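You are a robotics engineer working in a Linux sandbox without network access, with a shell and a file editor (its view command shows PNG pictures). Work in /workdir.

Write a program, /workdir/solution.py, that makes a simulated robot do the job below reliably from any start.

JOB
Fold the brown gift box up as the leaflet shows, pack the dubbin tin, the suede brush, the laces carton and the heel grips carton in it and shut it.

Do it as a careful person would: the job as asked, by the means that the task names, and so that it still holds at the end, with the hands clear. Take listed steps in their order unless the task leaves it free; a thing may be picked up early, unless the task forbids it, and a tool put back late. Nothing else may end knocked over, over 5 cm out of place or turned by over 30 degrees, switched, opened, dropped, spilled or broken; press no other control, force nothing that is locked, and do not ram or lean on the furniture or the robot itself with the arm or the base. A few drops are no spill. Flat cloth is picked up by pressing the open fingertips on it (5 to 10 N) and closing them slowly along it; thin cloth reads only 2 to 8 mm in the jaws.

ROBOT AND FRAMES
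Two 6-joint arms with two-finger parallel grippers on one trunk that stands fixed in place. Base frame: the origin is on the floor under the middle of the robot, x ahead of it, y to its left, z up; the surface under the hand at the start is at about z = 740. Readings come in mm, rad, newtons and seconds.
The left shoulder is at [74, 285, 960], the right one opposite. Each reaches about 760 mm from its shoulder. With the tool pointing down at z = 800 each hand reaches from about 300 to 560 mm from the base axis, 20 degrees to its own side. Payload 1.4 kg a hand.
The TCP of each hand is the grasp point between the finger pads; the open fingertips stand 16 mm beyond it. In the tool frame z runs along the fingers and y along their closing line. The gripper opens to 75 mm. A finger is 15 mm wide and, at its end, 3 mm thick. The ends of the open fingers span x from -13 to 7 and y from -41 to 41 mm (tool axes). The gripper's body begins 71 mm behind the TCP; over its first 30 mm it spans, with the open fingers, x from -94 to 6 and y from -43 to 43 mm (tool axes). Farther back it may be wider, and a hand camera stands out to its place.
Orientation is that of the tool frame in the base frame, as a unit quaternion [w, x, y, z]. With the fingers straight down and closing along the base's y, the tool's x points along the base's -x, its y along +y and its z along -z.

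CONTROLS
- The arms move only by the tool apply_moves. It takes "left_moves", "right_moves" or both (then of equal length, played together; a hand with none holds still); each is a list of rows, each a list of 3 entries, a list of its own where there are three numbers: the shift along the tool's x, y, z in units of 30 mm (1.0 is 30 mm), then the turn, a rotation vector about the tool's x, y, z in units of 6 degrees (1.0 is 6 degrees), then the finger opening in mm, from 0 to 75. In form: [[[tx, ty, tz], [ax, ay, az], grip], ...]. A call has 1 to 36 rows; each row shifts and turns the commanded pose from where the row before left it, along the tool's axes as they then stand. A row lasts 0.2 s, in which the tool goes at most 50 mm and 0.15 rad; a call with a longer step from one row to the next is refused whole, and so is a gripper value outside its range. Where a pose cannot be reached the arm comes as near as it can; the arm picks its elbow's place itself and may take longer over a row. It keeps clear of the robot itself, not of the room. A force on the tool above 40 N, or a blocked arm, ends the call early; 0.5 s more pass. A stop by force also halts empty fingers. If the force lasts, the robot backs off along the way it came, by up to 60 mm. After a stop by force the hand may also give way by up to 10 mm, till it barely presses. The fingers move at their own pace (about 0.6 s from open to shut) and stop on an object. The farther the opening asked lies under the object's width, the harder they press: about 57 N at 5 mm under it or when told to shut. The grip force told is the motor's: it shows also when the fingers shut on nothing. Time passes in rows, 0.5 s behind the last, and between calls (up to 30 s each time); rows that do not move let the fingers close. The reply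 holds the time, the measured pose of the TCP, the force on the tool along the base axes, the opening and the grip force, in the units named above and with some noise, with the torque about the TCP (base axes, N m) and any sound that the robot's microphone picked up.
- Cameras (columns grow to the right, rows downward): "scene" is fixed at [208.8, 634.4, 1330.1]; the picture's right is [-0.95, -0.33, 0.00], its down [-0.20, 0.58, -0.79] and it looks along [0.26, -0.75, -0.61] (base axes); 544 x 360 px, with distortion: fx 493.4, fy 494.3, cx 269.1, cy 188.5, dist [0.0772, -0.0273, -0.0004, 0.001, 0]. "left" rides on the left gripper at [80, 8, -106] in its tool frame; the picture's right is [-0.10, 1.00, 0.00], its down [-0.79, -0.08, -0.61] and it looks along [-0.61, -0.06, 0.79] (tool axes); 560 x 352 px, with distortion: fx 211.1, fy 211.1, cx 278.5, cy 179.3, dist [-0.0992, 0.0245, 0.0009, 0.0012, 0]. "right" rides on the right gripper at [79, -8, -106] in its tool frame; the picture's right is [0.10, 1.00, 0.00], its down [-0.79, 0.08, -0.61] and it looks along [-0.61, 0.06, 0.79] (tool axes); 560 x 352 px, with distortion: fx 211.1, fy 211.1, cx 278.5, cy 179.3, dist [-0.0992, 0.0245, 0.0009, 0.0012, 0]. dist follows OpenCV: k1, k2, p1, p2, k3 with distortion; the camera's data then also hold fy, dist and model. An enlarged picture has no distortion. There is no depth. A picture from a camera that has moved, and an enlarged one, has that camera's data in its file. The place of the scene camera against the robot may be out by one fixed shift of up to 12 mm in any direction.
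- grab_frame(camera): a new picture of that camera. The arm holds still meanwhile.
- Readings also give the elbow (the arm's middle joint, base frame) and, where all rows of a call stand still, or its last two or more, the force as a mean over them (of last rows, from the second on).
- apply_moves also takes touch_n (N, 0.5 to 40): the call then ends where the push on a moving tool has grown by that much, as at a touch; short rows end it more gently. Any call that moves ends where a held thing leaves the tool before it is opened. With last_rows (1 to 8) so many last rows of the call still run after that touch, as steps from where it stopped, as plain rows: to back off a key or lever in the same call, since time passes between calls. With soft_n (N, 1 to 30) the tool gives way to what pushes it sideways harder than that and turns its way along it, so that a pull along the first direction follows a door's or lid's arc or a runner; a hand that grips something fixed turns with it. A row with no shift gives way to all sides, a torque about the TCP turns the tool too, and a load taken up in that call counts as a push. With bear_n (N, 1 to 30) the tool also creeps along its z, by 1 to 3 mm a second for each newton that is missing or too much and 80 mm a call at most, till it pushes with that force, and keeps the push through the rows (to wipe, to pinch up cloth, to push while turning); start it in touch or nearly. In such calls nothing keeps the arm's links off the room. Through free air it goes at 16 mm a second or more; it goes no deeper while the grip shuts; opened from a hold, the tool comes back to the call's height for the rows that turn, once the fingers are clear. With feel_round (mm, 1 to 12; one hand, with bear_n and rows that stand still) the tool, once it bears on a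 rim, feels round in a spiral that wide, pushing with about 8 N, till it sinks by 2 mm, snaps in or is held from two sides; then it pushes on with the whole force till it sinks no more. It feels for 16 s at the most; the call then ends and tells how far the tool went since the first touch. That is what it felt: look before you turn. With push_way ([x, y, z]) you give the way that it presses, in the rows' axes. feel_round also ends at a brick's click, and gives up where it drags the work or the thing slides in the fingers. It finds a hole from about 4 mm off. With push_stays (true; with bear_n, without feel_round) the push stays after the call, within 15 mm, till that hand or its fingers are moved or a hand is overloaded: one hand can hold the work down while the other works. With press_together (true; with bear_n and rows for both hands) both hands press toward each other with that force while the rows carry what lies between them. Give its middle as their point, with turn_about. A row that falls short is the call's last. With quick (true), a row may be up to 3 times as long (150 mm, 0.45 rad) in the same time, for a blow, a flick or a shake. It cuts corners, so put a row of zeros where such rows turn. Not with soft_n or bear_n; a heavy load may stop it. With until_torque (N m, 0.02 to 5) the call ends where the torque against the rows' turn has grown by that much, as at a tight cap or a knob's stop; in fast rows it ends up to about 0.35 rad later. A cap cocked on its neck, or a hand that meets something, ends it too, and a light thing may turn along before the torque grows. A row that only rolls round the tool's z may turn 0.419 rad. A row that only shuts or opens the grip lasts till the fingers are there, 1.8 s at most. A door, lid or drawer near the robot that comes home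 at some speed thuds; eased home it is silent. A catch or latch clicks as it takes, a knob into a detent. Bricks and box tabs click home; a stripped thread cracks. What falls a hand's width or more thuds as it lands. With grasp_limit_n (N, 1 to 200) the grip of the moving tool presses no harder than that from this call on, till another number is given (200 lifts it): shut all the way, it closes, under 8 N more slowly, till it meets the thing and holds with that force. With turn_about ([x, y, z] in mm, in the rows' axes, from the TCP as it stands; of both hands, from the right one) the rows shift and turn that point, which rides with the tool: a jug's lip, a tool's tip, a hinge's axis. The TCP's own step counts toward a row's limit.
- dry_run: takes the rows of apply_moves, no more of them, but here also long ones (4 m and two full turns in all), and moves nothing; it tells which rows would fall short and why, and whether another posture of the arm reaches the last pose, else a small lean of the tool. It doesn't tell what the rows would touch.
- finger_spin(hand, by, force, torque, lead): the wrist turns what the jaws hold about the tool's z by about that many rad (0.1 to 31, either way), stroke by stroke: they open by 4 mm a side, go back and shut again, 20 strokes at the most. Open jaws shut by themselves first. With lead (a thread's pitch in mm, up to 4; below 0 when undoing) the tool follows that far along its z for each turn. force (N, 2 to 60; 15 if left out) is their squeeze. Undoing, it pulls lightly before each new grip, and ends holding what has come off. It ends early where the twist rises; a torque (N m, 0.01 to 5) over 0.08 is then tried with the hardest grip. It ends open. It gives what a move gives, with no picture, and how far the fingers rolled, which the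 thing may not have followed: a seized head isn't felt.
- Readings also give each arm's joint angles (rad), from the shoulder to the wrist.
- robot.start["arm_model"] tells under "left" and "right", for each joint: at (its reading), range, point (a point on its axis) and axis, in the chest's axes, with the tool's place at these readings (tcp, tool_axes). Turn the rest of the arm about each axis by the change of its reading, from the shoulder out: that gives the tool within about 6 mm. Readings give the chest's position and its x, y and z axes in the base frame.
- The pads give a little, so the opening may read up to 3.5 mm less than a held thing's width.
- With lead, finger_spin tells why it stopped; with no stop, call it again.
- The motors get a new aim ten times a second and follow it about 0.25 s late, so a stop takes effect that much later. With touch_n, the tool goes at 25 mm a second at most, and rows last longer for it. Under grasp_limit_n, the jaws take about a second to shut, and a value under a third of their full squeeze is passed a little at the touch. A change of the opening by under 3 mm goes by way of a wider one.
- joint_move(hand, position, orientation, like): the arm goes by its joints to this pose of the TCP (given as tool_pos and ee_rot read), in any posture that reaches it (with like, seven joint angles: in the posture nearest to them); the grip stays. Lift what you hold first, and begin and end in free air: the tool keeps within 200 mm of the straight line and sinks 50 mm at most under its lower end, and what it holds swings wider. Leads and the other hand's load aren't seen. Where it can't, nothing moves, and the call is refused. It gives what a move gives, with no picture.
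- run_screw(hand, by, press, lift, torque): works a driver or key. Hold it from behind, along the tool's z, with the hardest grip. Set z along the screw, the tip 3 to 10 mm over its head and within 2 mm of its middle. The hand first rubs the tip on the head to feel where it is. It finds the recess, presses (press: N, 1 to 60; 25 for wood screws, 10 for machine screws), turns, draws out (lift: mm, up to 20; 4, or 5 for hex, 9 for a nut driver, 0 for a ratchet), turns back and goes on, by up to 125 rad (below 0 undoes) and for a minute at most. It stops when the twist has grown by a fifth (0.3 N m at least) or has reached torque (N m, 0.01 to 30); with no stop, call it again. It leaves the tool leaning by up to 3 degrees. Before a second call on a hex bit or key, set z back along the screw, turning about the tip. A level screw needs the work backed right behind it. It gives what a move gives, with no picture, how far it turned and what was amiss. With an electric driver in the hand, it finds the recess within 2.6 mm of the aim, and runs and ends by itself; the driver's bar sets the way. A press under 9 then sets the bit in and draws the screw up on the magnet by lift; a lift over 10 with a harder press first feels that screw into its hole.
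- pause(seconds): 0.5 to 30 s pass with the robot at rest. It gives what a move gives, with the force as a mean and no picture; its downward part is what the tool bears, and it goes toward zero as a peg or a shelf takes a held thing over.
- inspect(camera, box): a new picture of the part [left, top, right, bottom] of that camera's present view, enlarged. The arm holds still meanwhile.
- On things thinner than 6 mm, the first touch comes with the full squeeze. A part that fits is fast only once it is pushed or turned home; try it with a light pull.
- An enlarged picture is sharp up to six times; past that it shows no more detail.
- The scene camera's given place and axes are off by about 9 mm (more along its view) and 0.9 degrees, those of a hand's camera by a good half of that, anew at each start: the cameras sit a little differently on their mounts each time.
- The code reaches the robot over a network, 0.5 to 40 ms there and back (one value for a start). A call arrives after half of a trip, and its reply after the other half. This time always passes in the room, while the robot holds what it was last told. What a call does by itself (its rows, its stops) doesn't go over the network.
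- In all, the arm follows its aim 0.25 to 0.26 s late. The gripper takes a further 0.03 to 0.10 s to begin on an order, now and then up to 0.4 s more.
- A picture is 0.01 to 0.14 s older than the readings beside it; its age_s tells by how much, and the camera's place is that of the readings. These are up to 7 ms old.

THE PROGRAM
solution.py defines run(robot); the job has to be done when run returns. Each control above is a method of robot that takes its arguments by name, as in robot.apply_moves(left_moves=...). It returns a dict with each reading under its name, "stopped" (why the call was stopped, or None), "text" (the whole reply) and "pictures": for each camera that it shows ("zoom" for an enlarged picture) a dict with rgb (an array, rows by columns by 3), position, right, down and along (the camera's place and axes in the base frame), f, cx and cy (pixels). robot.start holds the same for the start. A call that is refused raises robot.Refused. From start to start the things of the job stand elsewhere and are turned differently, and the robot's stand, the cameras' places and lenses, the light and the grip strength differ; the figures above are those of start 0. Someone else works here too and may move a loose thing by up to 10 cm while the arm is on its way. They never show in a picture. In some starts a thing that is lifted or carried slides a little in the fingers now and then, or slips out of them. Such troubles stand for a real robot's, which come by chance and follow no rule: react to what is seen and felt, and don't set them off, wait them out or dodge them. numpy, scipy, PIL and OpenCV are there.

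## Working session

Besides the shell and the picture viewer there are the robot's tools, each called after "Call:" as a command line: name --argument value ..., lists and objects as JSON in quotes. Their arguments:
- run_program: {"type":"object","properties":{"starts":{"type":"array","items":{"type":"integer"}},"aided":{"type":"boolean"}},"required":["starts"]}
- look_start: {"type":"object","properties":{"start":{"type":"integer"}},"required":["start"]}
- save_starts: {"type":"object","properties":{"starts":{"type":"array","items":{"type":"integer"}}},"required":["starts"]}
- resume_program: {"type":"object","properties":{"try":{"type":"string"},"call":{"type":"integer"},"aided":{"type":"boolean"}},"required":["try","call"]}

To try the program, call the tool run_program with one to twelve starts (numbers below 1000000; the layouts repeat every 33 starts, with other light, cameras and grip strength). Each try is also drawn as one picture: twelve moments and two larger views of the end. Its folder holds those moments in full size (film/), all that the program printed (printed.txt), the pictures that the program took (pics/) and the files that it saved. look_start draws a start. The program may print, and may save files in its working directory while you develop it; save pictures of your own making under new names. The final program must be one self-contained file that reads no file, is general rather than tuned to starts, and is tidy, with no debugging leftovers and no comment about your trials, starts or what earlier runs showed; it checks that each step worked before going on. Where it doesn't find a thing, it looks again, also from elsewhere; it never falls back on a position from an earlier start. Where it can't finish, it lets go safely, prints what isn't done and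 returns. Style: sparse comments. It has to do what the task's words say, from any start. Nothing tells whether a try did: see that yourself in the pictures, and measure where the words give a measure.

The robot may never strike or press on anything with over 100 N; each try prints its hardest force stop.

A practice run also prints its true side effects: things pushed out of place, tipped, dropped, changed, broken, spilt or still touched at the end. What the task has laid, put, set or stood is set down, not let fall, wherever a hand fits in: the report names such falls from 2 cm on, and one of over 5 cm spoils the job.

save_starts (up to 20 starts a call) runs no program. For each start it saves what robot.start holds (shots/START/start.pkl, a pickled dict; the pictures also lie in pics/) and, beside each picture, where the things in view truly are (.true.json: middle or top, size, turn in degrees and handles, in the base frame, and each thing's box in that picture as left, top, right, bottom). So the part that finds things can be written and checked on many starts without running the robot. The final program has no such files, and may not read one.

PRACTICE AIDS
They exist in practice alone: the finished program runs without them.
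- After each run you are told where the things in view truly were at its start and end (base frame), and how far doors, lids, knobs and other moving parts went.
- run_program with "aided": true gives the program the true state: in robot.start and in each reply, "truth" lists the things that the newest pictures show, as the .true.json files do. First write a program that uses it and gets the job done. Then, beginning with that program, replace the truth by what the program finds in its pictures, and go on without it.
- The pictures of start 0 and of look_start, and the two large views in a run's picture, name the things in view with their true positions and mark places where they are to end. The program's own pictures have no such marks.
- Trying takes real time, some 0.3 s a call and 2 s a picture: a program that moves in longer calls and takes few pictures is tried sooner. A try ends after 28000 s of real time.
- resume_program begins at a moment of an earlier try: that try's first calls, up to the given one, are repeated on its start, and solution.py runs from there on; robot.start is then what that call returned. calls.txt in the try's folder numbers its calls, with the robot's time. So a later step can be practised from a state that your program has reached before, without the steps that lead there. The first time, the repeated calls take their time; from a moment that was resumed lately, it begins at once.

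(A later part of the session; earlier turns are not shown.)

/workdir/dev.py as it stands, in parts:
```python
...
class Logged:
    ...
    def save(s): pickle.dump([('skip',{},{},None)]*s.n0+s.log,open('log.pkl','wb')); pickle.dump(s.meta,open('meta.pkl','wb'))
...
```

```bash
cd /workdir; cat src/job.py
```

```text
# ---------------------------------------------------------------- the job

# Places (x, y, z, turn) from which the hands' cameras see the bench.
LOOKOUTS = [{hand: pose(rot(EZ, turn) @ DOWN, place) for hand, (*place, turn) in zip(("left", "right"), pair)} for pair in (
    ((420, 215, 950, -90), (420, -230, 950, -90)), ((330, 150, 950, 0), (330, -280, 950, 0)),
    ((445, 170, 910, 0), (470, -280, 910, 0)), ((320, 50, 935, -20), (320, -170, 950, 20)))]
BENCH = (170, -530), (730, 300)
BENCH_WIDTH = 766  # from the wall to the board with the skateboard parts
PATIENCE = 700     # seconds for which a step is tried again


class Moved(Trouble):
    """The box was found somewhere else."""


class Lost(Trouble):
    """The box is not to be seen from where the hand is."""


class Unplanned(Trouble):
    """No way was found to do something; nothing has moved."""


class Job:
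    def __init__(self, robot):
        self.robot, self.rig = robot, Rig(robot)
        self.world = World(self.rig, (430, -90, 0))
        self.items, self.packed, self.walls, self.edges, self.used = {}, {}, [], [], []
        self.low, self.high = vec(310, -440), vec(630, 225)  # the part of the bench that is known to be free
        self.edge, self.origin, self.work, self.placed = BENCH[0][0], None, None, False
        self.load, self.grasp = None, ("none",)

    # ------------------------------------------------------------ getting about

    def blocks(self, without=None):
        (_, right), (far, left) = self.low, self.high
        around = [((0, right - 300, 0), (1500, right, 2000)), ((far, -900, 0), (1500, 900, TABLE + 40)),
                  ((far + 50, -900, 0), (1500, 900, TABLE + 200)), ((0, left, 0), (1500, 900, TABLE + 20)),
                  ((0, left + 30, 0), (1500, 900, TABLE + 68)), ((200, left + 190, 0), (1500, 900, TABLE + 200))]
        return ([(np.eye(4), np.array(corners, float)) for corners in around]
                + [(item.T, item.bounds) for item in self.items.values() if item is not without]
                + [(self.world.box @ item.T, item.bounds) for item in self.packed.values()])

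    def room(self, box=None, folds=None, without=None):
        return Room(self.world.box if box is None else box, {**self.world.angles, **(folds or {})}, self.blocks(without))

    def route(self, hand, goal, first=None, item=None, grasp=None):
        """A free way to the goal, as low as may be if an item is carried; None if there is none."""
        arm, room, first = self.rig.arm[hand], self.room(without=item), first or Step(self.rig.arm[hand].goal.T, goal.grip)
        other = RESTING[OTHER[hand]] if item else hull_at(OTHER[hand], self.rig.arm[OTHER[hand]].goal)

        def clearance(step):
            P = hull(hand, joints_for(hand, step.T)[0], grasp.width if item else step.grip)
            below = room.distances(move_pts(step.T @ inv(grasp.T), item.sole())).min() - 4 if item else 99
            return min(room.clearance(P), apart(P, other) - 20, below, 400 * (arm.room(step.T) + 0.005) * (arm.room(step.T) < 0) or 99)

        need = min(14 if item else 25, clearance(first), clearance(goal)) - 1
        best = min(need, 4), None
        for vias in detours(hand, first, goal):
            corners = [first, *vias, goal]
            path = [s for a, b in zip(corners, corners[1:]) for s in by_joints(hand, a, b, 3 if item else 5)]
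            clear = 99
            for step in path[::3] + path:
                clear = min(clear, clearance(step))
                if clear <= best[0] - 0.01:
                    break
            else:
                best = clear, path
            if best[1] and best[0] >= need:
                break
        return best[1]

    def travel(self, hand, goal):
        self.rig.realign(hand)
        path = self.route(hand, goal)
        if path is None:
            aside = self.route(OTHER[hand], rest_step(OTHER[hand]))
            if aside:
                self.rig.play(**{OTHER[hand]: aside})
                path = self.route(hand, goal)
        if path is None:
            raise Trouble(f"no free way for the {hand} hand")
        self.rig.play(**{hand: path})
        self.rig.realign(hand)

    def rest(self, hand):
        if gap(self.rig.arm[hand].goal.T, rest_step(hand).T)[0] > 30:
            self.travel(hand, rest_step(hand))

    def do(self, hand, *steps, speed=8.0, turn=6.0, **options):
        """Plays steps that are given in the box frame."""
        return self.rig.play(**{hand: self.rig.line(hand, *(s.moved(self.world.box) for s in steps), speed=speed, turn=turn)}, **options)

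    def lift_off(self, hand, up):
        """Takes the load off a pressed fingertip where it has got to, so that it does not drag the card."""
        arm = self.rig.arm[hand]
        off = (move_pts(arm.true(), arm.goal.at) - move_pts(arm.goal.T, arm.goal.at)) * (1, 1, 0)
        here = arm.goal.moved(pose(p=0.6 * off))
        self.rig.go(hand, here.slack(), here.slack(up), speed=12)

    def retreat(self, *hands):
        """Opens pinching fingers a little and lifts the hands off the work."""
        rig = self.rig
        for hand in hands or HANDS:
            arm = rig.arm[hand]
            arm.resync(min(max(arm.width + 14 * (arm.width > 1), 0), 75))
            for lift in (0, TABLE + 115 - arm.true()[2, 3]):
                with suppress(Trouble):
                    path = rig.line(hand, *[Step(raised(hand, arm.true(), max(lift, 0)), arm.goal.grip)] * 3, speed=12)
                    rig.play(**{hand: path}, grasp_limit_n=200)
            rig.realign(hand)
        self.world.loosen(8, 4)

    # ------------------------------------------------------------ looking

    def lookout(self, places):
        for hand, T in places.items():
            self.travel(hand, Step(T, 75))
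        return {hand: self.world.picture(hand) for hand in places}

    def lookout_over(self, place):
        """A lookout for one hand from which its camera sees that place from near by, clear of the fingers."""
        room, best, point = self.room(), (0, {}), vec(*place[:2], TABLE)
        inward = unit((vec(420, -80, TABLE) - point) + 1e-3 * EX)
        for hand, turn, lean, back in product(HANDS, range(-180, 180, 30), (0, 20, -20), (0, 50, 100, 150)):
            T = tool_at(rot(EZ, turn) @ DOWN @ rot(EY, -lean), point + back * inward + 100 * EZ, TIP * EZ)
            x, y, z = move_pts(inv(T), point) - (80, 0, -106)
            if -0.55 * z < x < 0 and abs(y) < 0.65 * z:
                merit = Trial(self.rig.arm[hand], [Step(T, 75)], room, []).merit
                best = max(best, (merit * (1 - abs(lean) / 200 - abs(turn) / 900 - back / 400), {hand: T}), key=lambda b: b[0])
        for hand in best[1]:
            self.rest(OTHER[hand])
        return best[1]

    def find_box(self, centre, radius, turns):
        W = self.world
        for k in (None, 1, 3, 2):
            views = self.lookout(LOOKOUTS[k]) if k else {hand: W.picture(hand) for hand in HANDS}
            scene = View(self.robot.start["pictures"]["scene"])
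            px = scene.pixels([(centre[0] + x, centre[1] + y, TABLE) for x, y in product((-330, 330), repeat=2)])
            box = np.r_[np.maximum(px.min(0), 0), np.minimum(px.max(0), scene.size)].astype(int).tolist()
            scene = View(self.robot.inspect(camera="scene", box=box)["pictures"]["zoom"])
            places = []
            for view, camera in [(scene, scene.T), *((v, W.camera(h)) for h, v in views.items())]:
                for _, *place in search_box(view, camera, W.angles, centre, radius, turns)[:3]:
                    if all(math.dist(place[:2], p[:2]) > 20 or abs(wrap(place[2] - p[2])) > 8 for p in places):
                        places.append(place)
            if W.search(views, places, 22):
                return
        raise Trouble("the box is not to be seen")

    def look(self, hand, *folds):
        """Brings the belief up to date from this hand's picture, and measures these folds afresh."""
        W = self.world
        view, before = W.picture(hand), W.box
        found = W.take(hand, view)
        if not found:
            places = search_box(view, W.camera(hand), W.angles, W.place, 125, W.place[2] + np.arange(-36, 37, 3))
            if not W.search({hand: view}, [W.place] + [p[1:] for p in places[:3]], 12):
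                raise Lost("the box does not look as it should")
        for name in folds:
            W.measure(hand, view, name)
        if not found and max(np.divide(gap(before, W.box), (15, 5))) > 1:
            raise Moved("the box has moved")

    def is_free(self, name, place):
        """Whether nothing else is known to lie there."""
        return all(math.dist(place[:2], item.T[:2, 3]) > 42 for n, item in self.items.items() if n != name)

    def find_items(self, names, low, high):
        """Looks over that part of the bench from one place after another, then closely at likely spots, till all are found."""
        W, seen, visited = self.world, {name: [] for name in names}, []
        for places in LOOKOUTS + [None] * 5:
            if places is None and seen:
                hints = [(v, *p[:2]) for name, views in seen.items() for found in views for v, p in found
                         if self.is_free(name, p) and all(math.dist(p[:2], other) > 60 for other in visited)]
                visited.append(max(hints, default=(0, *(np.add(low, high) / 2)))[1:])
                places = self.lookout_over(visited[-1])
            if not places:
                continue
            for hand, view in self.lookout(places).items():
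                W.take(hand, view)
                self.edges += search_edge(view, W.camera(hand)) * (self.work is None)
                if hand == "right" and len(self.walls) < 2:
                    self.walls += search_wall(view, W.camera(hand))
                    print("   wall", self.walls)  #dev
                for name in seen:
                    seen[name].append(search_item(view, W.camera(hand), Item(name), low, high))
            for name, views in list(seen.items()):
                def support(place):
                    return sum(max((v - 0.12 for v, p in found if math.dist(p[:2], place[:2]) < 25 and v > 0.12), default=0) for found in views)
                best = max(((support(p), v, *p) for found in views for v, p in found if self.is_free(name, p)), default=(0,))
                print("   seen", name, np.round(best, 2).tolist())  #dev
                if best[0] > 0.16:
                    self.items.setdefault(name, Item(name)).T = lying(best[2:])
                    del seen[name]
            if not seen and len(self.walls) > 1:
                return
        if seen:
            raise Trouble(f"the {next(iter(seen))} is not to be seen")

    def find(self, name, hand):
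        """Looks for the item from close above where it was, else from afar; tells whether it was seen from close."""
        W, item = self.world, self.items[name]
        view, centre = W.picture(hand), item.T[:2, 3]

        def expected(place):
            turn = wrap(2 * (place[2] - heading(item.T[:3, 0]))) / 2 * (not item.round)
            return 1 + 0.8 * math.exp(-(math.dist(place[:2], centre) / 25) ** 2 - (turn / 15) ** 2)

        for reach in (40, 130):
            found = [(value * expected(place), *place, rise) for rise in (-8, 0, 8)
                     for value, place in search_item(view, pose(p=rise * EZ) @ W.camera(hand), item, centre - reach, centre + reach)
                     if self.is_free(name, place)]
            value, *place, rise = max(found, default=(0, 0, 0, 0, 0))
            print("   find", name, round(value, 2), np.array(place), rise, place[:2] - centre)  #dev
            if value > 0.2:
                item.T = lying(place)
                return True
        self.find_items([name], np.maximum(centre - 200, BENCH[0]), np.minimum(centre + 200, BENCH[1]))
        return False

    def survey(self):
        W = self.world
        self.find_box(vec(430, -90), 260, np.arange(-180, 180, 4))
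        self.find_items(ITEMS, *BENCH)
        if self.walls:
            self.low[1], self.high[1] = max(self.walls) + 10, min(self.walls) + BENCH_WIDTH
        card = move_pts(W.box, np.c_[MARKS[:, :2], 0 * MARKS[:, 0]])
        things = np.concatenate([move_pts(item.T, item.sole()) for item in self.items.values()])
        self.low = np.minimum(self.low, things.min(0)[:2] - (0, 32))
        self.high = np.max([self.high, things.max(0)[:2] + (15, 26), card.max(0)[:2] + 5], 0)
        scene = View(self.robot.start["pictures"]["scene"])
        self.edge = min(max(self.edges + search_edge(scene, scene.T), default=305), self.low[0] - 8, 305)
        print("edge", self.edges, self.edge)  #dev
        self.origin = W.place
        self.work = vec(np.clip(max(self.high[0] - 260, self.edge + 140), 405, 440), np.clip(self.low[1] + 452, -60, 10), -98)

    # ------------------------------------------------------------ moving the box

    def shift_box(self, place):
        """Takes the box by an upright side and slides it to that place, with new holds as needed."""
        W, rig = self.world, self.rig
        self.clear_way(place)
        for _ in range(8):
            path = box_path(W.place, place)
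            if np.linalg.norm(W.place[:2] - place[:2]) < 12 and abs(wrap(W.place[2] - place[2])) < 4:
                return
            boxes = [lying(p) for p in path]
            rooms = [self.room(b) for b in boxes]
            best = 0, None
            for s, hand in product((1, -1), HANDS):
                for way in self.varied(across(Handle, (0, -30, 30), s)) if W.angles["side", s] > 60 else ():
                    merits = [Trial(rig.arm[hand], [way.at(z, 40).moved(W.box) for z in (20, 70)], rooms[0], way.touching).merit]
                    while merits[-1] > 0 and len(merits) <= len(boxes):
                        k = len(merits) - 1
                        merits.append(Trial(rig.arm[hand], [way.at(z, 40).moved(boxes[k]) for z in (20, 70)], rooms[k], way.touching).merit)
                    good = [m for m in merits if m > 0]
                    if len(good) > 2 and 6 * len(good) + min(good) - way.cost > best[0]:
                        best = 6 * len(good) + min(good) - way.cost, (hand, way, path[len(good) - 2])
            if best[1] is None:
                break
            hand, way, end = best[1]
            self.used.append(way.key)
            print("shift", hand, way.frame[:3, 3], way.flip, way.lean, end)  #dev
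            self.rest(OTHER[hand])
            self.travel(hand, way.at(70, 40).moved(W.box))
            self.look(hand)
            self.do(hand, way.at(20, 40), speed=15)
            rig.settle(hand, 3)
            rig.grip(hand, 0, 25)
            rig.play(**{hand: [way.at(20, 0).moved(lying(p)) for p in box_path(W.place, end, 3)]})
            rig.settle(hand, 3)
            W.moved_to(inv(way.at(20, 0).T), rig.arm[hand].true())
            rig.grip(hand, 40, 200)
            self.do(hand, way.at(70, 40), speed=15)
            self.look(hand)
< truncated lines 280-628 >
..., hold)
        raise Trouble("the back wall does not come up")

    # ------------------------------------------------------------ packing

    def has_hold(self, hand, item):
        return min(abs(self.rig.arm[hand].width + 1.5 - item.size[1:])) < 4

    def transfer(self, item, spots, spare):
        """The best grasp for which there is a free way to one of the spots: (hand, grasp, from, to, way), or None."""
        for _, hand, grasp, A, B in islice(grasps(self.rig.arm, item, spots, self.room(without=item), spare, self.used), 5):
            route = self.route(hand, grasp.at(66, -75).moved(B), grasp.taking(66, -75).moved(A), item, grasp)
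            if route:
                return hand, grasp, A, B, route
        return None

    def pick(self, name, spots, spare):
        """Lifts the item in a way that suits one of the spots, and takes it over there."""
        rig, looked, unseen = self.rig, False, 0
        for _ in range(9):
            item = self.items[name]
            best = self.transfer(item, spots(), spare)
            if best is None:
                raise Unplanned(f"no way to take the {name}")
            hand, grasp, A, B, route = best
            print("pick", name, hand, grasp.lean, grasp.slant, A[:2, 3], round(heading(A[:3, 0])), B[:2, 3], round(heading(B[:3, 0])))  #dev
            arm, above, self.grasp = rig.arm[hand], grasp.taking(66, 45).moved(A), (name, hand, grasp.lean)
            self.rest(OTHER[hand])
            if not looked or max(np.divide(gap(arm.goal.T, above.T), (22, 20))) > 1:
                self.travel(hand, above)
                if not (looked and unseen):
                    looked, unseen = True, not self.find(name, hand)
                    continue
            print("   carry", len(route), round(max(s.T[2, 3] for s in route) - TABLE))  #dev
            rig.go(hand, grasp.taking(30, 22 + 12 * unseen).moved(A), speed=12)
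            rig.settle(hand, 1.5)
            rig.go(hand, grasp.taking(0, 22 + 12 * unseen).moved(A), speed=8)
            rig.settle(hand, 2, 2)
            rig.go(hand, grasp.taking(-3, 22, 3).moved(A))
            rig.grip(hand, 0, 40)
            self.mark(hand, "gripped")  #dev
            if self.has_hold(hand, item):
                grasp.T[0, 3] += np.clip((inv(A) @ arm.true())[0, 3] - grasp.T[0, 3], -8, 8)
                self.load, rig.lost_at = (hand, grasp, item), None
                rig.go(hand, grasp.taking(66, -75).moved(A), speed=12)
                rig.play(**{hand: route})
                if self.has_hold(hand, item):
                    return hand, grasp, B
                self.note_drop()
            rig.grip(hand, min(grasp.width + 20, 75), 200)
            self.retreat(hand)
            self.find(name, hand)
            looked = False
        raise Trouble(f"the {name} cannot be picked up")

    def note_drop(self):
        (hand, grasp, item), self.load = self.load, None
        fall = (self.rig.lost_at or {hand: self.rig.arm[hand].true()})[hand] @ inv(grasp.T)
        item.T = lying((*fall[:2, 3], heading(fall[:3, 0])))
        print("   DROPPED", fall[:3, 3])  #dev

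    def put(self, T, spare):
        """Sets the held item down and lets go; if it does not get down, lifts it again and tells so."""
        hand, grasp, item = self.load
        rig, arm = self.rig, self.rig.arm[hand]
        for up in (45, 9):
            rig.go(hand, grasp.at(up, -75).moved(T), speed=8)
            rig.settle(hand, 1.3, 2)
        rig.go(hand, grasp.at(-3, -75).moved(T), grasp.at(-3, -75, 3).moved(T), speed=4)
        self.mark(hand, "down")  #dev
        down = arm.true()[2, 3] - arm.goal.T[2, 3] < 12
        if down:
            self.load, item.T = None, T
        rig.play(**{hand: [grasp.at(0, spare if down else -75).moved(T)] * 3}, grasp_limit_n=40)
        rig.go(hand, grasp.at(66, spare if down else -75).moved(T), speed=10)
        return down

    def put_back(self):
        """Takes the held item back to where it lay."""
        hand, grasp, item = self.load
        if not self.has_hold(hand, item):
            return self.note_drop()
        arm, above = self.rig.arm[hand], grasp.at(66, -75).moved(min(item.alike(item.T), key=lambda T: gap(T @ grasp.T, self.rig.arm[hand].true())[1]))
        arm.resync(0)
        self.rig.go(hand, Step(raised(hand, arm.true(), max(above.T[2, 3] - arm.true()[2, 3], 0)), 0), speed=12)
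        route = self.route(hand, above, None, item, grasp)
        if route is None:
            raise Trouble(f"no free way for the {item.name}")
        self.rig.play(**{hand: route})
        if not self.put(above.T @ inv(grasp.at(66, -75).T), 18):
            raise Trouble(f"the {item.name} does not get down")

    def lies_inside(self, item):
        return (abs(move_pts(inv(self.world.box) @ item.T, item.sole())[:, :2]) < (72, 104)).all()

    def stow(self, name):
        W, spot, item = self.world, lying(ITEMS[name][1], CARD), self.items[name]
        self.draw_out(item)
        if self.transfer(item, [(0, W.box @ spot)], 6) is None:
            card = Room(W.box, W.angles, [])
            self.set_aside(item, lambda T: card.distances(move_pts(T, item.sole())).min() > 45)
        hand, grasp, B = self.pick(name, lambda: [(0, W.box @ spot)], 6)
        spot, corners = inv(W.box) @ B, move_pts(inv(grasp.T), list(product(*(item.bounds + [[-4], [4]]).T)))
        for _ in range(3):
            if not W.take(hand, W.picture(hand, corners)):
                self.look(OTHER[hand])
            if self.put(W.box @ spot, 7):
                self.inside(hand, item)  #dev
                return
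        raise Trouble(f"the {name} does not go in")

    def pack(self, name):
        if not self.lies_inside(self.items[name]):
            self.stow(name)
        item = self.packed[name] = self.items.pop(name)
        item.T = inv(self.world.box) @ item.T

    # ------------------------------------------------------------ shutting

    def both(self, **paths):
        """Moves the two hands together through as many steps each, given in the box frame."""
        self.rig.play(**{hand: [a.toward(b, t).moved(self.world.box) for a, b in zip(steps, steps[1:]) for t in (1 / 3, 2 / 3, 1)]
                         for hand, steps in paths.items()})

    def opened(self):
        return 180 - self.world.angles["back"] - self.world.angles["lid"]

    def lower_lid(self, push, tuck):
        """The left hand stops the box while the right one pushes the lid over, and then goes above the flap."""
        W, rig = self.world, self.rig
        self.rest("right")
        self.travel("left", tuck.foot(66, 24).moved(W.box))
        self.look("left")
        self.do("left", tuck.foot(8, 13), speed=10)
        rig.settle("left", 1.5)
        self.do("left", tuck.foot(2, 10), tuck.foot(1, 2), tuck.foot(-2, 1), tuck.foot(0, 0, 16), speed=4)
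        steps, down = push.sweep(W.angles["back"], W.angles["lid"]), 5.3 if W.angles["lid"] < 30 else 3
        self.travel("right", steps[0].moved(W.box))
        W.take("right", W.picture("right"))
        self.do("right", steps[1])
        rig.settle("right", 2)
        W.outcomes = SPRUNG + lid_at((48, 5, W.angles["flap"]))
        self.do("right", *steps[2:], *[push.claw(32, down, 1.5)] * 2, speed=6)
        self.mark("right", "claw")  #dev
        self.do("left", *tuck.rise()[:2], speed=6)
        self.do("left", *tuck.rise()[2:], speed=12)
        W.loosen(4, 1.5)
        for _ in range(3):
            W.outcomes = [{"back": (90, 2), "lid": (lid, 4)} for lid in (50, 59, 68)]
            self.look("left", "flap")
            if 21 < self.opened() < 42:
                return down
            down += 2 * np.sign(self.opened() - 32)
            self.do("right", *[push.claw(32, down, 1.5)] * 8)
        raise Trouble("the lid does not come over")

    def tuck_flap(self, push, tuck, down):
        """The left hand bends the flap in and brings the lid down with it; the right one backs the box, then takes over."""
        tuck.rest = self.world.angles["flap"]
        land, bend = tuck.land(self.opened()), tuck.bend()
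        self.world.outcomes = SPRUNG
        self.do("left", land[0], speed=10)
        self.rig.settle("left", 1)
        self.do("left", land[1], speed=4)
        self.both(left=land[1:], right=[push.claw(32, share * down, 1.5) for share in (1, 0.6, 0)])
        self.mark("left", "landed")  #dev
        bend, backing = land[-1:] + bend, [push.claw(32, 0, 1.5)] + [push.claw(32, 0, s.force[0] + 1, 87) for s in bend]
        self.both(left=bend[:4] + bend[3:4], right=backing[:4] + backing[3:4])
        self.mark("left", "bent")  #dev
        self.both(left=bend[3:], right=backing[3:])
        self.mark("left", "lowered")  #dev
        self.both(left=bend[-1:] * 2 + tuck.leave(),
                  right=[backing[-1], push.claw(11, 6, -backing[-1].force[0], 87), push.claw(11, 8, 1, 87), push.press(12), push.press(15)])
        self.mark("left", "off")  #dev
        self.rig.wait(20)
        self.lift_off("right", 60)

    def is_shut(self):
        """Looks at the lid from several places, with both hands off it: its print lines up only at its true height."""
        W, views = self.world, []
        if not W.outcomes:
            return self.opened() < 7
        W.loosen(6, 2)
        for name, angle in (("back", 80), ("lid", 60)):
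            W.expect(name, angle, 10)
        self.rest("right")
        for v, z in ((25, 85), (-65, 85), (-35, 165)):
            places = [W.box @ pose(rot(EZ, 90) @ DOWN, (-130, v - nearer, z)) for nearer in (0, 10, 20, 30, 45)]
            self.travel("left", Step(max(places, key=lambda T: min(self.rig.arm["left"].room(T), 0.1)), 0))
            view = W.picture("left"), inv(W.box) @ W.camera("left")
            for other in views:
                low, level, high = (print_match((other, view), z) for z in (20, 44, 68))
                print("   print", round(low, 2), round(level, 2), round(high, 2), tsum(W.reply))  #dev
                if level > max(0.45, low, high):
                    W.believe(*W.supposing(SHUT))
                    W.outcomes = []
                    return True
            views.append(view)
        return False

    def shut(self):
        W = self.world
        if self.is_shut():
            return
        room = self.room(folds={"back": 90, "lid": 90, "flap": 90})
        push, tuck = (choose_one({hand: self.rig.arm[hand]}, W.box, across(kind, (0,)), room)
                      for hand, kind in (("right", Shut), ("left", Tuck)))
        if push is None or tuck is None:
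            raise Trouble("no way to reach the lid")
        print("shut", [(round(w[0], 1), w[2].flip, w[2].lean) for w in (push, tuck)])  #dev
        self.tuck_flap(push[2], tuck[2], self.lower_lid(push[2], tuck[2]))
        if not self.is_shut():
            raise Trouble("the lid has sprung open")

    # ------------------------------------------------------------ the whole job

    def ease(self, name, place, blocks=None):
        """How well a hand gets at that panel with the box at that place; -99 if none does."""
        room = Room(lying(place), self.world.angles, self.blocks() if blocks is None else blocks)
        return (choose_one(self.rig.arm, lying(place), lever_moves(name), room) or [-99])[0]

    def fold_side(self, s):
        """Where no hand gets at the side, makes room beside it, or turns the box by the other side."""
        W, name = self.world, ("side", s)
        if self.ease(name, W.place) == -99 and self.ease(name, W.place, []) > -99:
            with suppress(Unplanned):
                self.clear_way(self.work, name)
        if self.ease(name, W.place) == -99 and W.angles["side", -s] > 60:
            self.clear_way(self.work)
            self.shift_box(max(box_path(self.origin, self.work)[::-1], key=lambda place: min(self.ease(name, place), 2)))
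        self.fold_up(name, 80, 156)

    def fold_sides(self):
        W = self.world
        for s in sorted((1, -1), key=lambda s: -self.ease(("side", s), W.place) - 200 * (W.angles["side", s] > 8)):
            if W.angles["side", s] < 80:
                self.fold_side(s)

    def place_box(self):
        self.shift_box(self.work)
        self.placed = True

    def steps(self):
        sides = {1: "left", -1: "right"}
        return [("find the things", self.survey),
                ("fold the sides up", self.fold_sides),
                ("turn the box", self.place_box),
                *((f"fold the {sides[s]} {ear} in", lambda name=(ear, s): self.fold_ear(name))
                  for ear, s in (("front ear", 1), ("front ear", -1), ("back ear", -1), ("back ear", 1))),
                ("roll the front wall over", self.fold_front_wall),
                *((f"fold the {sides[s]} wing up", lambda s=s: self.fold_up(("wing", s), 85, 160)) for s in sides),
                ("fold the flap up", lambda: self.fold_up("flap", 48, 105)),
                ("fold the back wall up", self.fold_back),
                *((f"pack the {name}", lambda name=name: self.pack(name)) for name in ITEMS),
                ("shut the lid", self.shut)]

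    def recover(self, trouble):
        W = self.world
        self.used.append(self.grasp)
        if self.load:
            self.put_back()
        self.retreat()
        if isinstance(trouble, Lost):
            if 20 < W.angles["front"] < 80 and not W.outcomes:
                W.outcomes = UNCREASED + CREASED
            self.find_box(W.place[:2], 160, W.place[2] + np.arange(-60, 61, 4))
        if self.placed and W.angles["back"] < 30 and max(np.divide(gap(W.box, lying(self.work)), (30, 10))) > 1:
            try:
                self.place_box()
            except Trouble:
                self.retreat()

    def attempt(self, name, step):
        trouble, began = None, self.rig.last["clock"]
        for _ in range(12):
            try:
                if trouble:
                    self.recover(trouble)
                step()
                return True
            except (Trouble, self.robot.Refused) as error:
                trouble = error
                print("TROUBLE", self.robot.n, repr(trouble)[:110], [f.name + str(f.lineno) for f in traceback.extract_tb(trouble.__traceback__)][1:4])  #dev
                self.mark("left", "trouble", "scene")  #dev
            print(f"Could not {name}: {str(trouble)[:90]}.")
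            if self.rig.last["clock"] > began + PATIENCE:
                break
        return False

    def finish(self):
        """Sets down what is held and takes the hands clear."""
        with suppress(Trouble, self.robot.Refused):
            if self.load:
                self.put_back()
            self.retreat()
            for hand in HANDS:
                self.rest(hand)


def run(robot):
    job = Job(robot)
    steps = job.steps()
    while steps and job.attempt(*steps[0]):
        steps.pop(0)
    job.finish()
    print("Not done: " + "; ".join(name for name, _ in steps) if steps else "The box is folded, packed and shut.")
```

```bash
cd /workdir; cat tmp/fake.py 2>/dev/null || cat fake.py; cat tmp/f2.py; nproc; grep -n "class Shut" -A95 src/moves.py
```

```text
"""Kinematic stand-in: runs the job's planning without the simulator."""
from lib import *
WALLS=json.load(open('/workdir/tmp/walls.json'))
class FakeRobot:
    def __init__(s,start): s.start=start; s.n=0
class FakeRig(Rig):
    hold=None
    def play(s,left=None,right=None,**o):
        for h,p in(('left',left),('right',right)):
            if not p: continue
            a=s.arm[h]
            if min(a.room(x.T) for x in p)<-0.005: raise Trouble(f'the {h} hand cannot reach')
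            a.goal=p[-1]; a.q=joints_for(h,p[-1].T)[0]; a.q_goal=a.q.copy(); a.width=max(p[-1].grip,s.hold or 0) ; s.rows+=len(p); s.log.append((h,p))
        s.calls+=1; return s.last
    def grip(s,h,w,limit):
        a=s.arm[h]; a.goal=Step(a.goal.T,w,a.goal.force,a.goal.at); a.width=max(w,s.hold or 0); s.calls+=1
    def settle(s,*a,**k): pass
    def wait(s,*a): pass
def fake_job(layout,place=None,angles={},noise=0):
    st=pickle.load(open(f'/workdir/shots/{layout}/start.pkl','rb')); T=shot_truth(layout); b=T['brown gift box']
    J=Job(FakeRobot(st)); J.rig=FakeRig(J.robot); J.rig.rows=J.rig.calls=0; J.rig.log=[]
    J.world=World(J.rig,place if place is not None else (*b['centre'][:2],wrap(b['yaw']+90)))
    for k,v in angles.items(): J.world.expect(k,v)
    J.true_items={n:Item(n,lying((*T[n]['centre'][:2],T[n]['yaw']))) for n in ITEMS}
    J.true_wall=WALLS[layout]
    return J
World.picture=lambda *a,**k:None
Job.inside=Job.look=Job.mark=Job.find_box=lambda *a,**k:None
Job.find=World.take=lambda *a,**k:True
def _fi(J,names,*a):
    for p in LOOKOUTS: J.lookout(p)
    J.items=J.true_items; J.walls=[J.true_wall]
Job.find_items=_fi
_pick=Job.pick
def _pk(J,name,*a):
    J.rig.hold=J.items[name].size[1]-1.5
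    try: return _pick(J,name,*a)
    finally: J.rig.hold=None
Job.pick=_pk
FOLDED={n:88 for n in FOLDS}; FOLDED.update(back=47,lid=1,flap=54)
def _resolve(W,*a,**k):
    o=W.outcomes; W.outcomes=[]
    if not o or 'back' not in o[0]: return True
    pick=o[4] if len(o)==6 else o[1]
    W.believe(*W.supposing(pick)); return True
World.take=_resolve
Job.look=lambda J,*a,**k:_resolve(J.world)
import lib
def print_match(v,z): return 0.8*(z==44)
lib.print_match=print_match; lib.tsum=lambda r:''; World.reply=None; World.camera=lambda W,h:np.eye(4)
def _pr(J,h,way,c):
    J.do(h,*(way.again() if c else way.over()),way.press(29),*way.off(),*way.again(),way.press(38)); return 30
Job.press_rim=_pr
from fake import *
import io,contextlib,traceback
from multiprocessing import Pool
def _strokes(J,name,least,goal):
    W=J.world; h,w=J.one_way(name,lever_moves(name)); J.travel(h,w.set_for(0).stand(-2,75,up=55).moved(W.box))
    W.expect(name,{'rim':12,'flap':56}.get(name,86)); return True
Job.strokes=_strokes
def _ffw(J):
    W=J.world; J.fold_up('rim',8,105); J.fold_front(); W.believe(*W.supposing(CREASED[1])); J.fold_front(); W.believe(*W.supposing(CREASED[-1])); J.seat(0); W.outcomes=[]
Job.fold_front_wall=_ffw
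def one(seed):
    s=seed%33; rng=np.random.default_rng(seed); J=fake_job(s); W=J.world; out=io.StringIO(); t=time.time(); res='ok'
    off=np.r_[JOINT_DOUBT*rng.normal(size=6),np.zeros(6),JOINT_DOUBT*rng.normal(size=6),np.zeros(6)]
    W.mean[:24]=off; W.mean[24:27]+=rng.normal(size=3)*(3,3,1); W.believe(W.mean,W.cov); J.true_wall+=rng.normal()*8
    for it in J.true_items.values(): it.T=pose(p=(*rng.normal(size=2)*4,0))@it.T
    with contextlib.redirect_stdout(out):
        for n,f in J.steps():
            try:
                if not J.attempt(n,f): res='FAILED '+n; break
            except Exception: res='CRASH '+traceback.format_exc()[-400:]; break
            if J.placed: W.mean[24:27]+=rng.normal(size=3)*(3,3,0.7)
            if 'back wall' in n: W.expect('back',rng.uniform(46,55)); W.expect('lid',rng.uniform(0,5))
    txt=out.getvalue(); open(f'tmp/fake/{seed}.txt','w').write(txt)
    tr=[l[10:] for l in txt.split('\n') if l.startswith('Could')]
    return f"{seed}({s}) {res} t={time.time()-t:.0f} {[(k,tr.count(k)) for k in dict.fromkeys(tr)]}"
if __name__=='__main__':
    a=[int(x) for x in sys.argv[1:]]
    for l in Pool(2).imap_unordered(one,range(*a) if len(a)==2 else a): print(l,flush=True)
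2
219:class Shut(Across):
220-    """Pushing the lid over with the leading fingertip; the rear one then backs the back wall."""
221-
222-    def __init__(self, *way):
223-        super().__init__("back", *way)
224-        self.touching = FOLDS
225-
226-    def lead(self, back, deg, s, push=0.0, inward=0.0):
227-        return self.step(on_lid(deg, s, CARD / 2 + 1, back), -42, 72, -37.5, polar(-inward, 180 - deg, -push))
228-
229-    def sweep(self, back, lid):
230-        opened, share = 180 - back - lid, 1 if lid < 30 else 0.55
231-        ahead = [(max(b, back), deg, s, push * share, inward) for b, deg, s, push, inward in (
232-            (60, 118, 98, 0.5, 0), (73, 103, 76, 1.5, 0.5), (84, 88, 60, 2.8, 1), (90, 76, 57, 4.2, 1.3), (90, 62, 57, 5, 1),
233-            (90, 47, 57, 5.2, 0.5), (90, 33, 57, 5.2, 0)) if deg < max(opened - 4, 40)]
234-        s = ahead[0][2] + 7
235-        return [self.lead(back - 14, opened + 14, s + 45), self.lead(back - 9, opened + 9, s), *[self.lead(*at) for at in ahead]]
236-
237-    def claw(self, deg, down, forward, back=90):
238-        """down bears on the lid; forward, beyond the first newton or two, on the back wall."""
239-        place, rear = on_lid(deg, 57 - 0.3 * (32 - deg), CARD / 2 + 1, back), forward ** 2 / (forward ** 2 + down ** 2 + 1)
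240-        grip = min((CARD / 2 + polar(33, back)[0] - place[0]) / math.cos(math.radians(42)) - 2, 72)
241-        return self.step(place + polar(grip * rear, -42), -42, grip, grip * (rear - 0.5) - 1.5, (-forward, -down))
242-
243-    def press(self, down):
244-        return self.step(on_lid(1, 52, CARD / 2 + 1), -32, 70, -36.5, (0, -down))
245-
246-    def sample(self):
247-        return [*self.sweep(47, 0)[::2], self.claw(32, 0, 16, 86), self.press(15)]
248-
249-
250-class Tuck(Across):
251-    """Holding the box by its rim; then, with a fingertip on the flap, bending that in and bringing the lid down."""
252-
253-    def __init__(self, *way):
254-        super().__init__("back", *way)
255-        self.touching, self.rest = FOLDS, 54.0
256-
257-    def foot(self, up=0.0, off=0.0, press=0.0):
258-        return self.step((-140 - off, up - CARD / 2), 22, 0, -3, (press / 4, -press))
259-
260-    def rise(self):
261-        return [self.foot(0, 2), self.foot(10, 9), self.step((-168, 66), 20, 0, 0), self.flap(42, 54, 0, 42)]
262-
263-    def flap(self, deg, bent, share=1.0, off=0.0):
264-        """share is how much of the lid's spring this fingertip bears."""
265-        t, r, along = np.clip((bent - self.rest) / (100 - self.rest), 0, 1), 21, 180 - deg + bent
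266-        normal = min(5.5 * (bent - self.rest) + 90 * t ** 3, 340) / r * (off == 0)
267-        drag = (270 * share - normal * (r + polar(125, bent)[0])) / polar(125, bent)[1]
268-        place = on_lid(deg, 125, 0, 90 - 4 * t) + polar(r, along, CARD / 2 + off)
269-        return self.step(place, 12, 0, 1 - 3.5 * t, polar(drag, along, -normal))
270-
271-    def land(self, opened):
272-        return [self.flap(deg, self.rest + more, share) for deg, more, share in (
273-            (opened + 12, 0, 0), (opened + 2, 0, 0), (opened - 2, 5, 0.4), ((opened + 24) / 2, 12, 1))]
274-
275-    def bend(self):
276-        return [self.flap(*at) for at in ((26.5, 80), (25.5, 92), (24.5, 103), (18, 102), (12, 100))]
277-
278-    def leave(self):
279-        return [self.flap(12, 96, 0, 1), self.flap(15, 95, 0, 10), self.flap(22, 95, 0, 35)]
280-
281-    def sample(self):
282-        return [self.foot(66, 24), self.foot(8, 13), self.foot(0, 0, 16), *self.rise()[2:], *self.land(32)[::3], *self.bend()[2::2], self.leave()[-1]]
283-
284-
285-class Handle(Across):
286-    """Pinching an upright side."""
287-
288-    def __init__(self, side, *way):
289-        super().__init__(("side", side), *way)
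290-        self.touching = [("side", side)]
291-
292-    def at(self, z, grip):
293-        return self.step((0, z), 0, grip, 0)
294-
295-
296-class Ear:
297-    """Pinching an ear of an upright side and turning it round with the wrist, from one angle to another."""
298-
299-    def __init__(self, name, rest, flip, lean, first, last):
300-        self.frame, self.flip, self.lean = crease_frame(name, {("side", name[1]): 87}), flip, lean
301-        self.radius = (54.5 if name[0] == "front ear" else 49.5) - 17 + 2 * flip
302-        self.rest, self.first, self.last, self.touching = rest, max(first, rest), last, [name, ("side", name[1])]
303-        self.key, self.cost = (name, flip, lean), 0.15 * abs(lean - 18 * (flip > 0)) + 0.04 * first + 0.25 * (140 - last)
304-
305-    def at(self, deg, grip, up=0.0):
306-        out, along = (self.frame[:3, 1:3] @ polar(1, a) for a in (deg, max(deg, self.first)))
307-        R = rot(EZ, heading(along * self.flip) + 180) @ DOWN @ rot(EY, -self.lean)
308-        radius = self.radius - 0.12 * max(self.first - deg, 0)
309-        return Step(tool_at(R, self.frame[:3, 3] + radius * out + up * EZ, vec(1, 0, TIP)), grip)
310-
311-    def closing(self, t, up=0.0):
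312-        turn = self.first - self.rest
313-        return self.at(self.first - (turn + 4) * (1 - t), 6 + (30 + 0.6 * turn) * (1 - t), up)
314-
```

```bash
cd /workdir; ./py - <<'E'
from PIL import Image
d='runs/088_start229/pics/'
ims=[Image.open(d+n).convert('RGB') for n in ('740_left.png','741_right.png','743_zoom.png','746_left.png','747_right.png','762_zoom.png')]
W=Image.new('RGB',(3*640,2*420))
for i,im in enumerate(ims):
    im.thumbnail((640,420)); W.paste(im,((i%3)*640,(i//3)*420))
W.save('tmp/m.png')
E
cat tmp/e_r229.py; ls runs | tail -14; sed -n 650,700p runs/087_start229/calls.txt | cut -c1-200
```

```text
def stages(J): return J.steps()
def alltruth(robot):
    T={}
    for r in (robot.grab_frame(camera='scene'),robot.grab_frame(camera='left'),robot.grab_frame(camera='right')):
        print(robot.n,tsum(r)); T.update({t['name']:t for t in r.get('truth') or []})
    return T
def run(robot):
    global T0; T0=time.time(); robot=Logged(robot); J=Job(robot); rig=J.rig; W=J.world
    try:
        T=alltruth(robot); B=true_box(T.values(),pose,rot,EZ)
        v=View(robot.grab_frame(camera='scene')['pictures']['scene']); c=v.pixels(B[:3,3]+(0,0,30))
        robot.inspect(camera='scene',box=[int(c[0]-75),int(c[1]-50),int(c[0]+75),int(min(c[1]+50,359))])
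        W.mean[24:27]=B[0,3],B[1,3],heading(B[:3,0]); W.loosen(2,1)
        for k in FOLDS: W.expect(k,88)
        for k,n in TN.items():
            if 'brown gift box '+n in T: W.expect(k,T['brown gift box '+n]['now'])
        J.low,J.high,J.edge,J.placed,J.work=vec(300,-520),vec(680,225),285,True,vec(425,-60,-98)
        for h in HANDS: rig.arm[h].sure=False
        rig.wait(20); alltruth(robot)
        for h in HANDS:
            a=rig.arm[h]; a.resync(a.width); a.aim=a.read.copy(); rig.realign(h)
        J.retreat(); W.expect('back',60); W.expect('lid',40)
        for h in HANDS: J.rest(h); rig.grip(h,75,200)
        T=alltruth(robot); B=true_box(T.values(),pose,rot,EZ); W.mean[24:27]=B[0,3],B[1,3],heading(B[:3,0])
        for k,n in TN.items():
            if 'brown gift box '+n in T: W.expect(k,T['brown gift box '+n]['now'])
        v=View(robot.grab_frame(camera='scene')['pictures']['scene']); c=v.pixels(B[:3,3]+(0,0,30))
        robot.inspect(camera='scene',box=[int(c[0]-75),int(c[1]-50),int(c[0]+75),int(min(c[1]+50,359))])
        for u,vv in((-140,30),(-140,-60)):
            with suppress(Trouble):
                J.travel('left',Step(W.box@pose(rot(EZ,90)@DOWN,(u,vv,100)),75)); print(robot.n+1,tsum(robot.grab_frame(camera='left')))
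        for t in T.values():
            if t['name'] in ITEMS: print('lies',t['name'],move_pts(inv(B),t['centre']),round(wrap(t['yaw']-heading(B[:3,0]))),t['tilt'])
    except Exception: print(traceback.format_exc())
    finally: robot.save()
086_start218
086_start219
086_start220
087_start221
087_start222
087_start223
087_start224
087_start225
087_start226
087_start227
087_start228
087_start229
087_start230
088_start229
650 1329.5 s apply_moves
651 1331.0 s apply_moves
652 1331.7 s apply_moves
653 1332.4 s apply_moves
654 1333.7 s apply_moves
655 1334.8 s apply_moves
656 1336.7 s apply_moves
657 1341.3 s apply_moves
658 1341.3 s grab_frame
659 1343.2 s apply_moves
660 1343.9 s apply_moves
661 1344.6 s apply_moves
662 1345.3 s apply_moves
663 1348.0 s apply_moves
664 1350.4 s apply_moves
665 1350.4 s grab_frame
666 1352.2 s apply_moves
667 1352.9 s apply_moves
668 1353.7 s apply_moves
669 1361.0 s apply_moves
670 1363.1 s apply_moves
671 1366.8 s apply_moves
672 1366.8 s grab_frame
673 1368.5 s apply_moves
674 1369.2 s apply_moves
675 1369.9 s apply_moves
676 1370.7 s apply_moves
677 1372.6 s apply_moves
678 1374.3 s apply_moves
679 1377.2 s apply_moves
680 1378.9 s apply_moves
681 1381.8 s apply_moves
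682 1402.3 s pause
683 1404.6 s apply_moves
684 1406.9 s apply_moves
685 1408.8 s apply_moves
686 1408.8 s grab_frame
687 1411.2 s apply_moves
688 1411.2 s grab_frame
689 1412.7 s apply_moves
690 1412.7 s grab_frame
691 1413.8 s apply_moves
692 1415.0 s apply_moves
693 1416.0 s apply_moves
694 1417.2 s apply_moves
695 1418.7 s apply_moves
696 1418.7 s grab_frame
697 1421.0 s apply_moves
698 1421.0 s grab_frame
699 1422.5 s apply_moves
700 1422.5 s grab_frame
```

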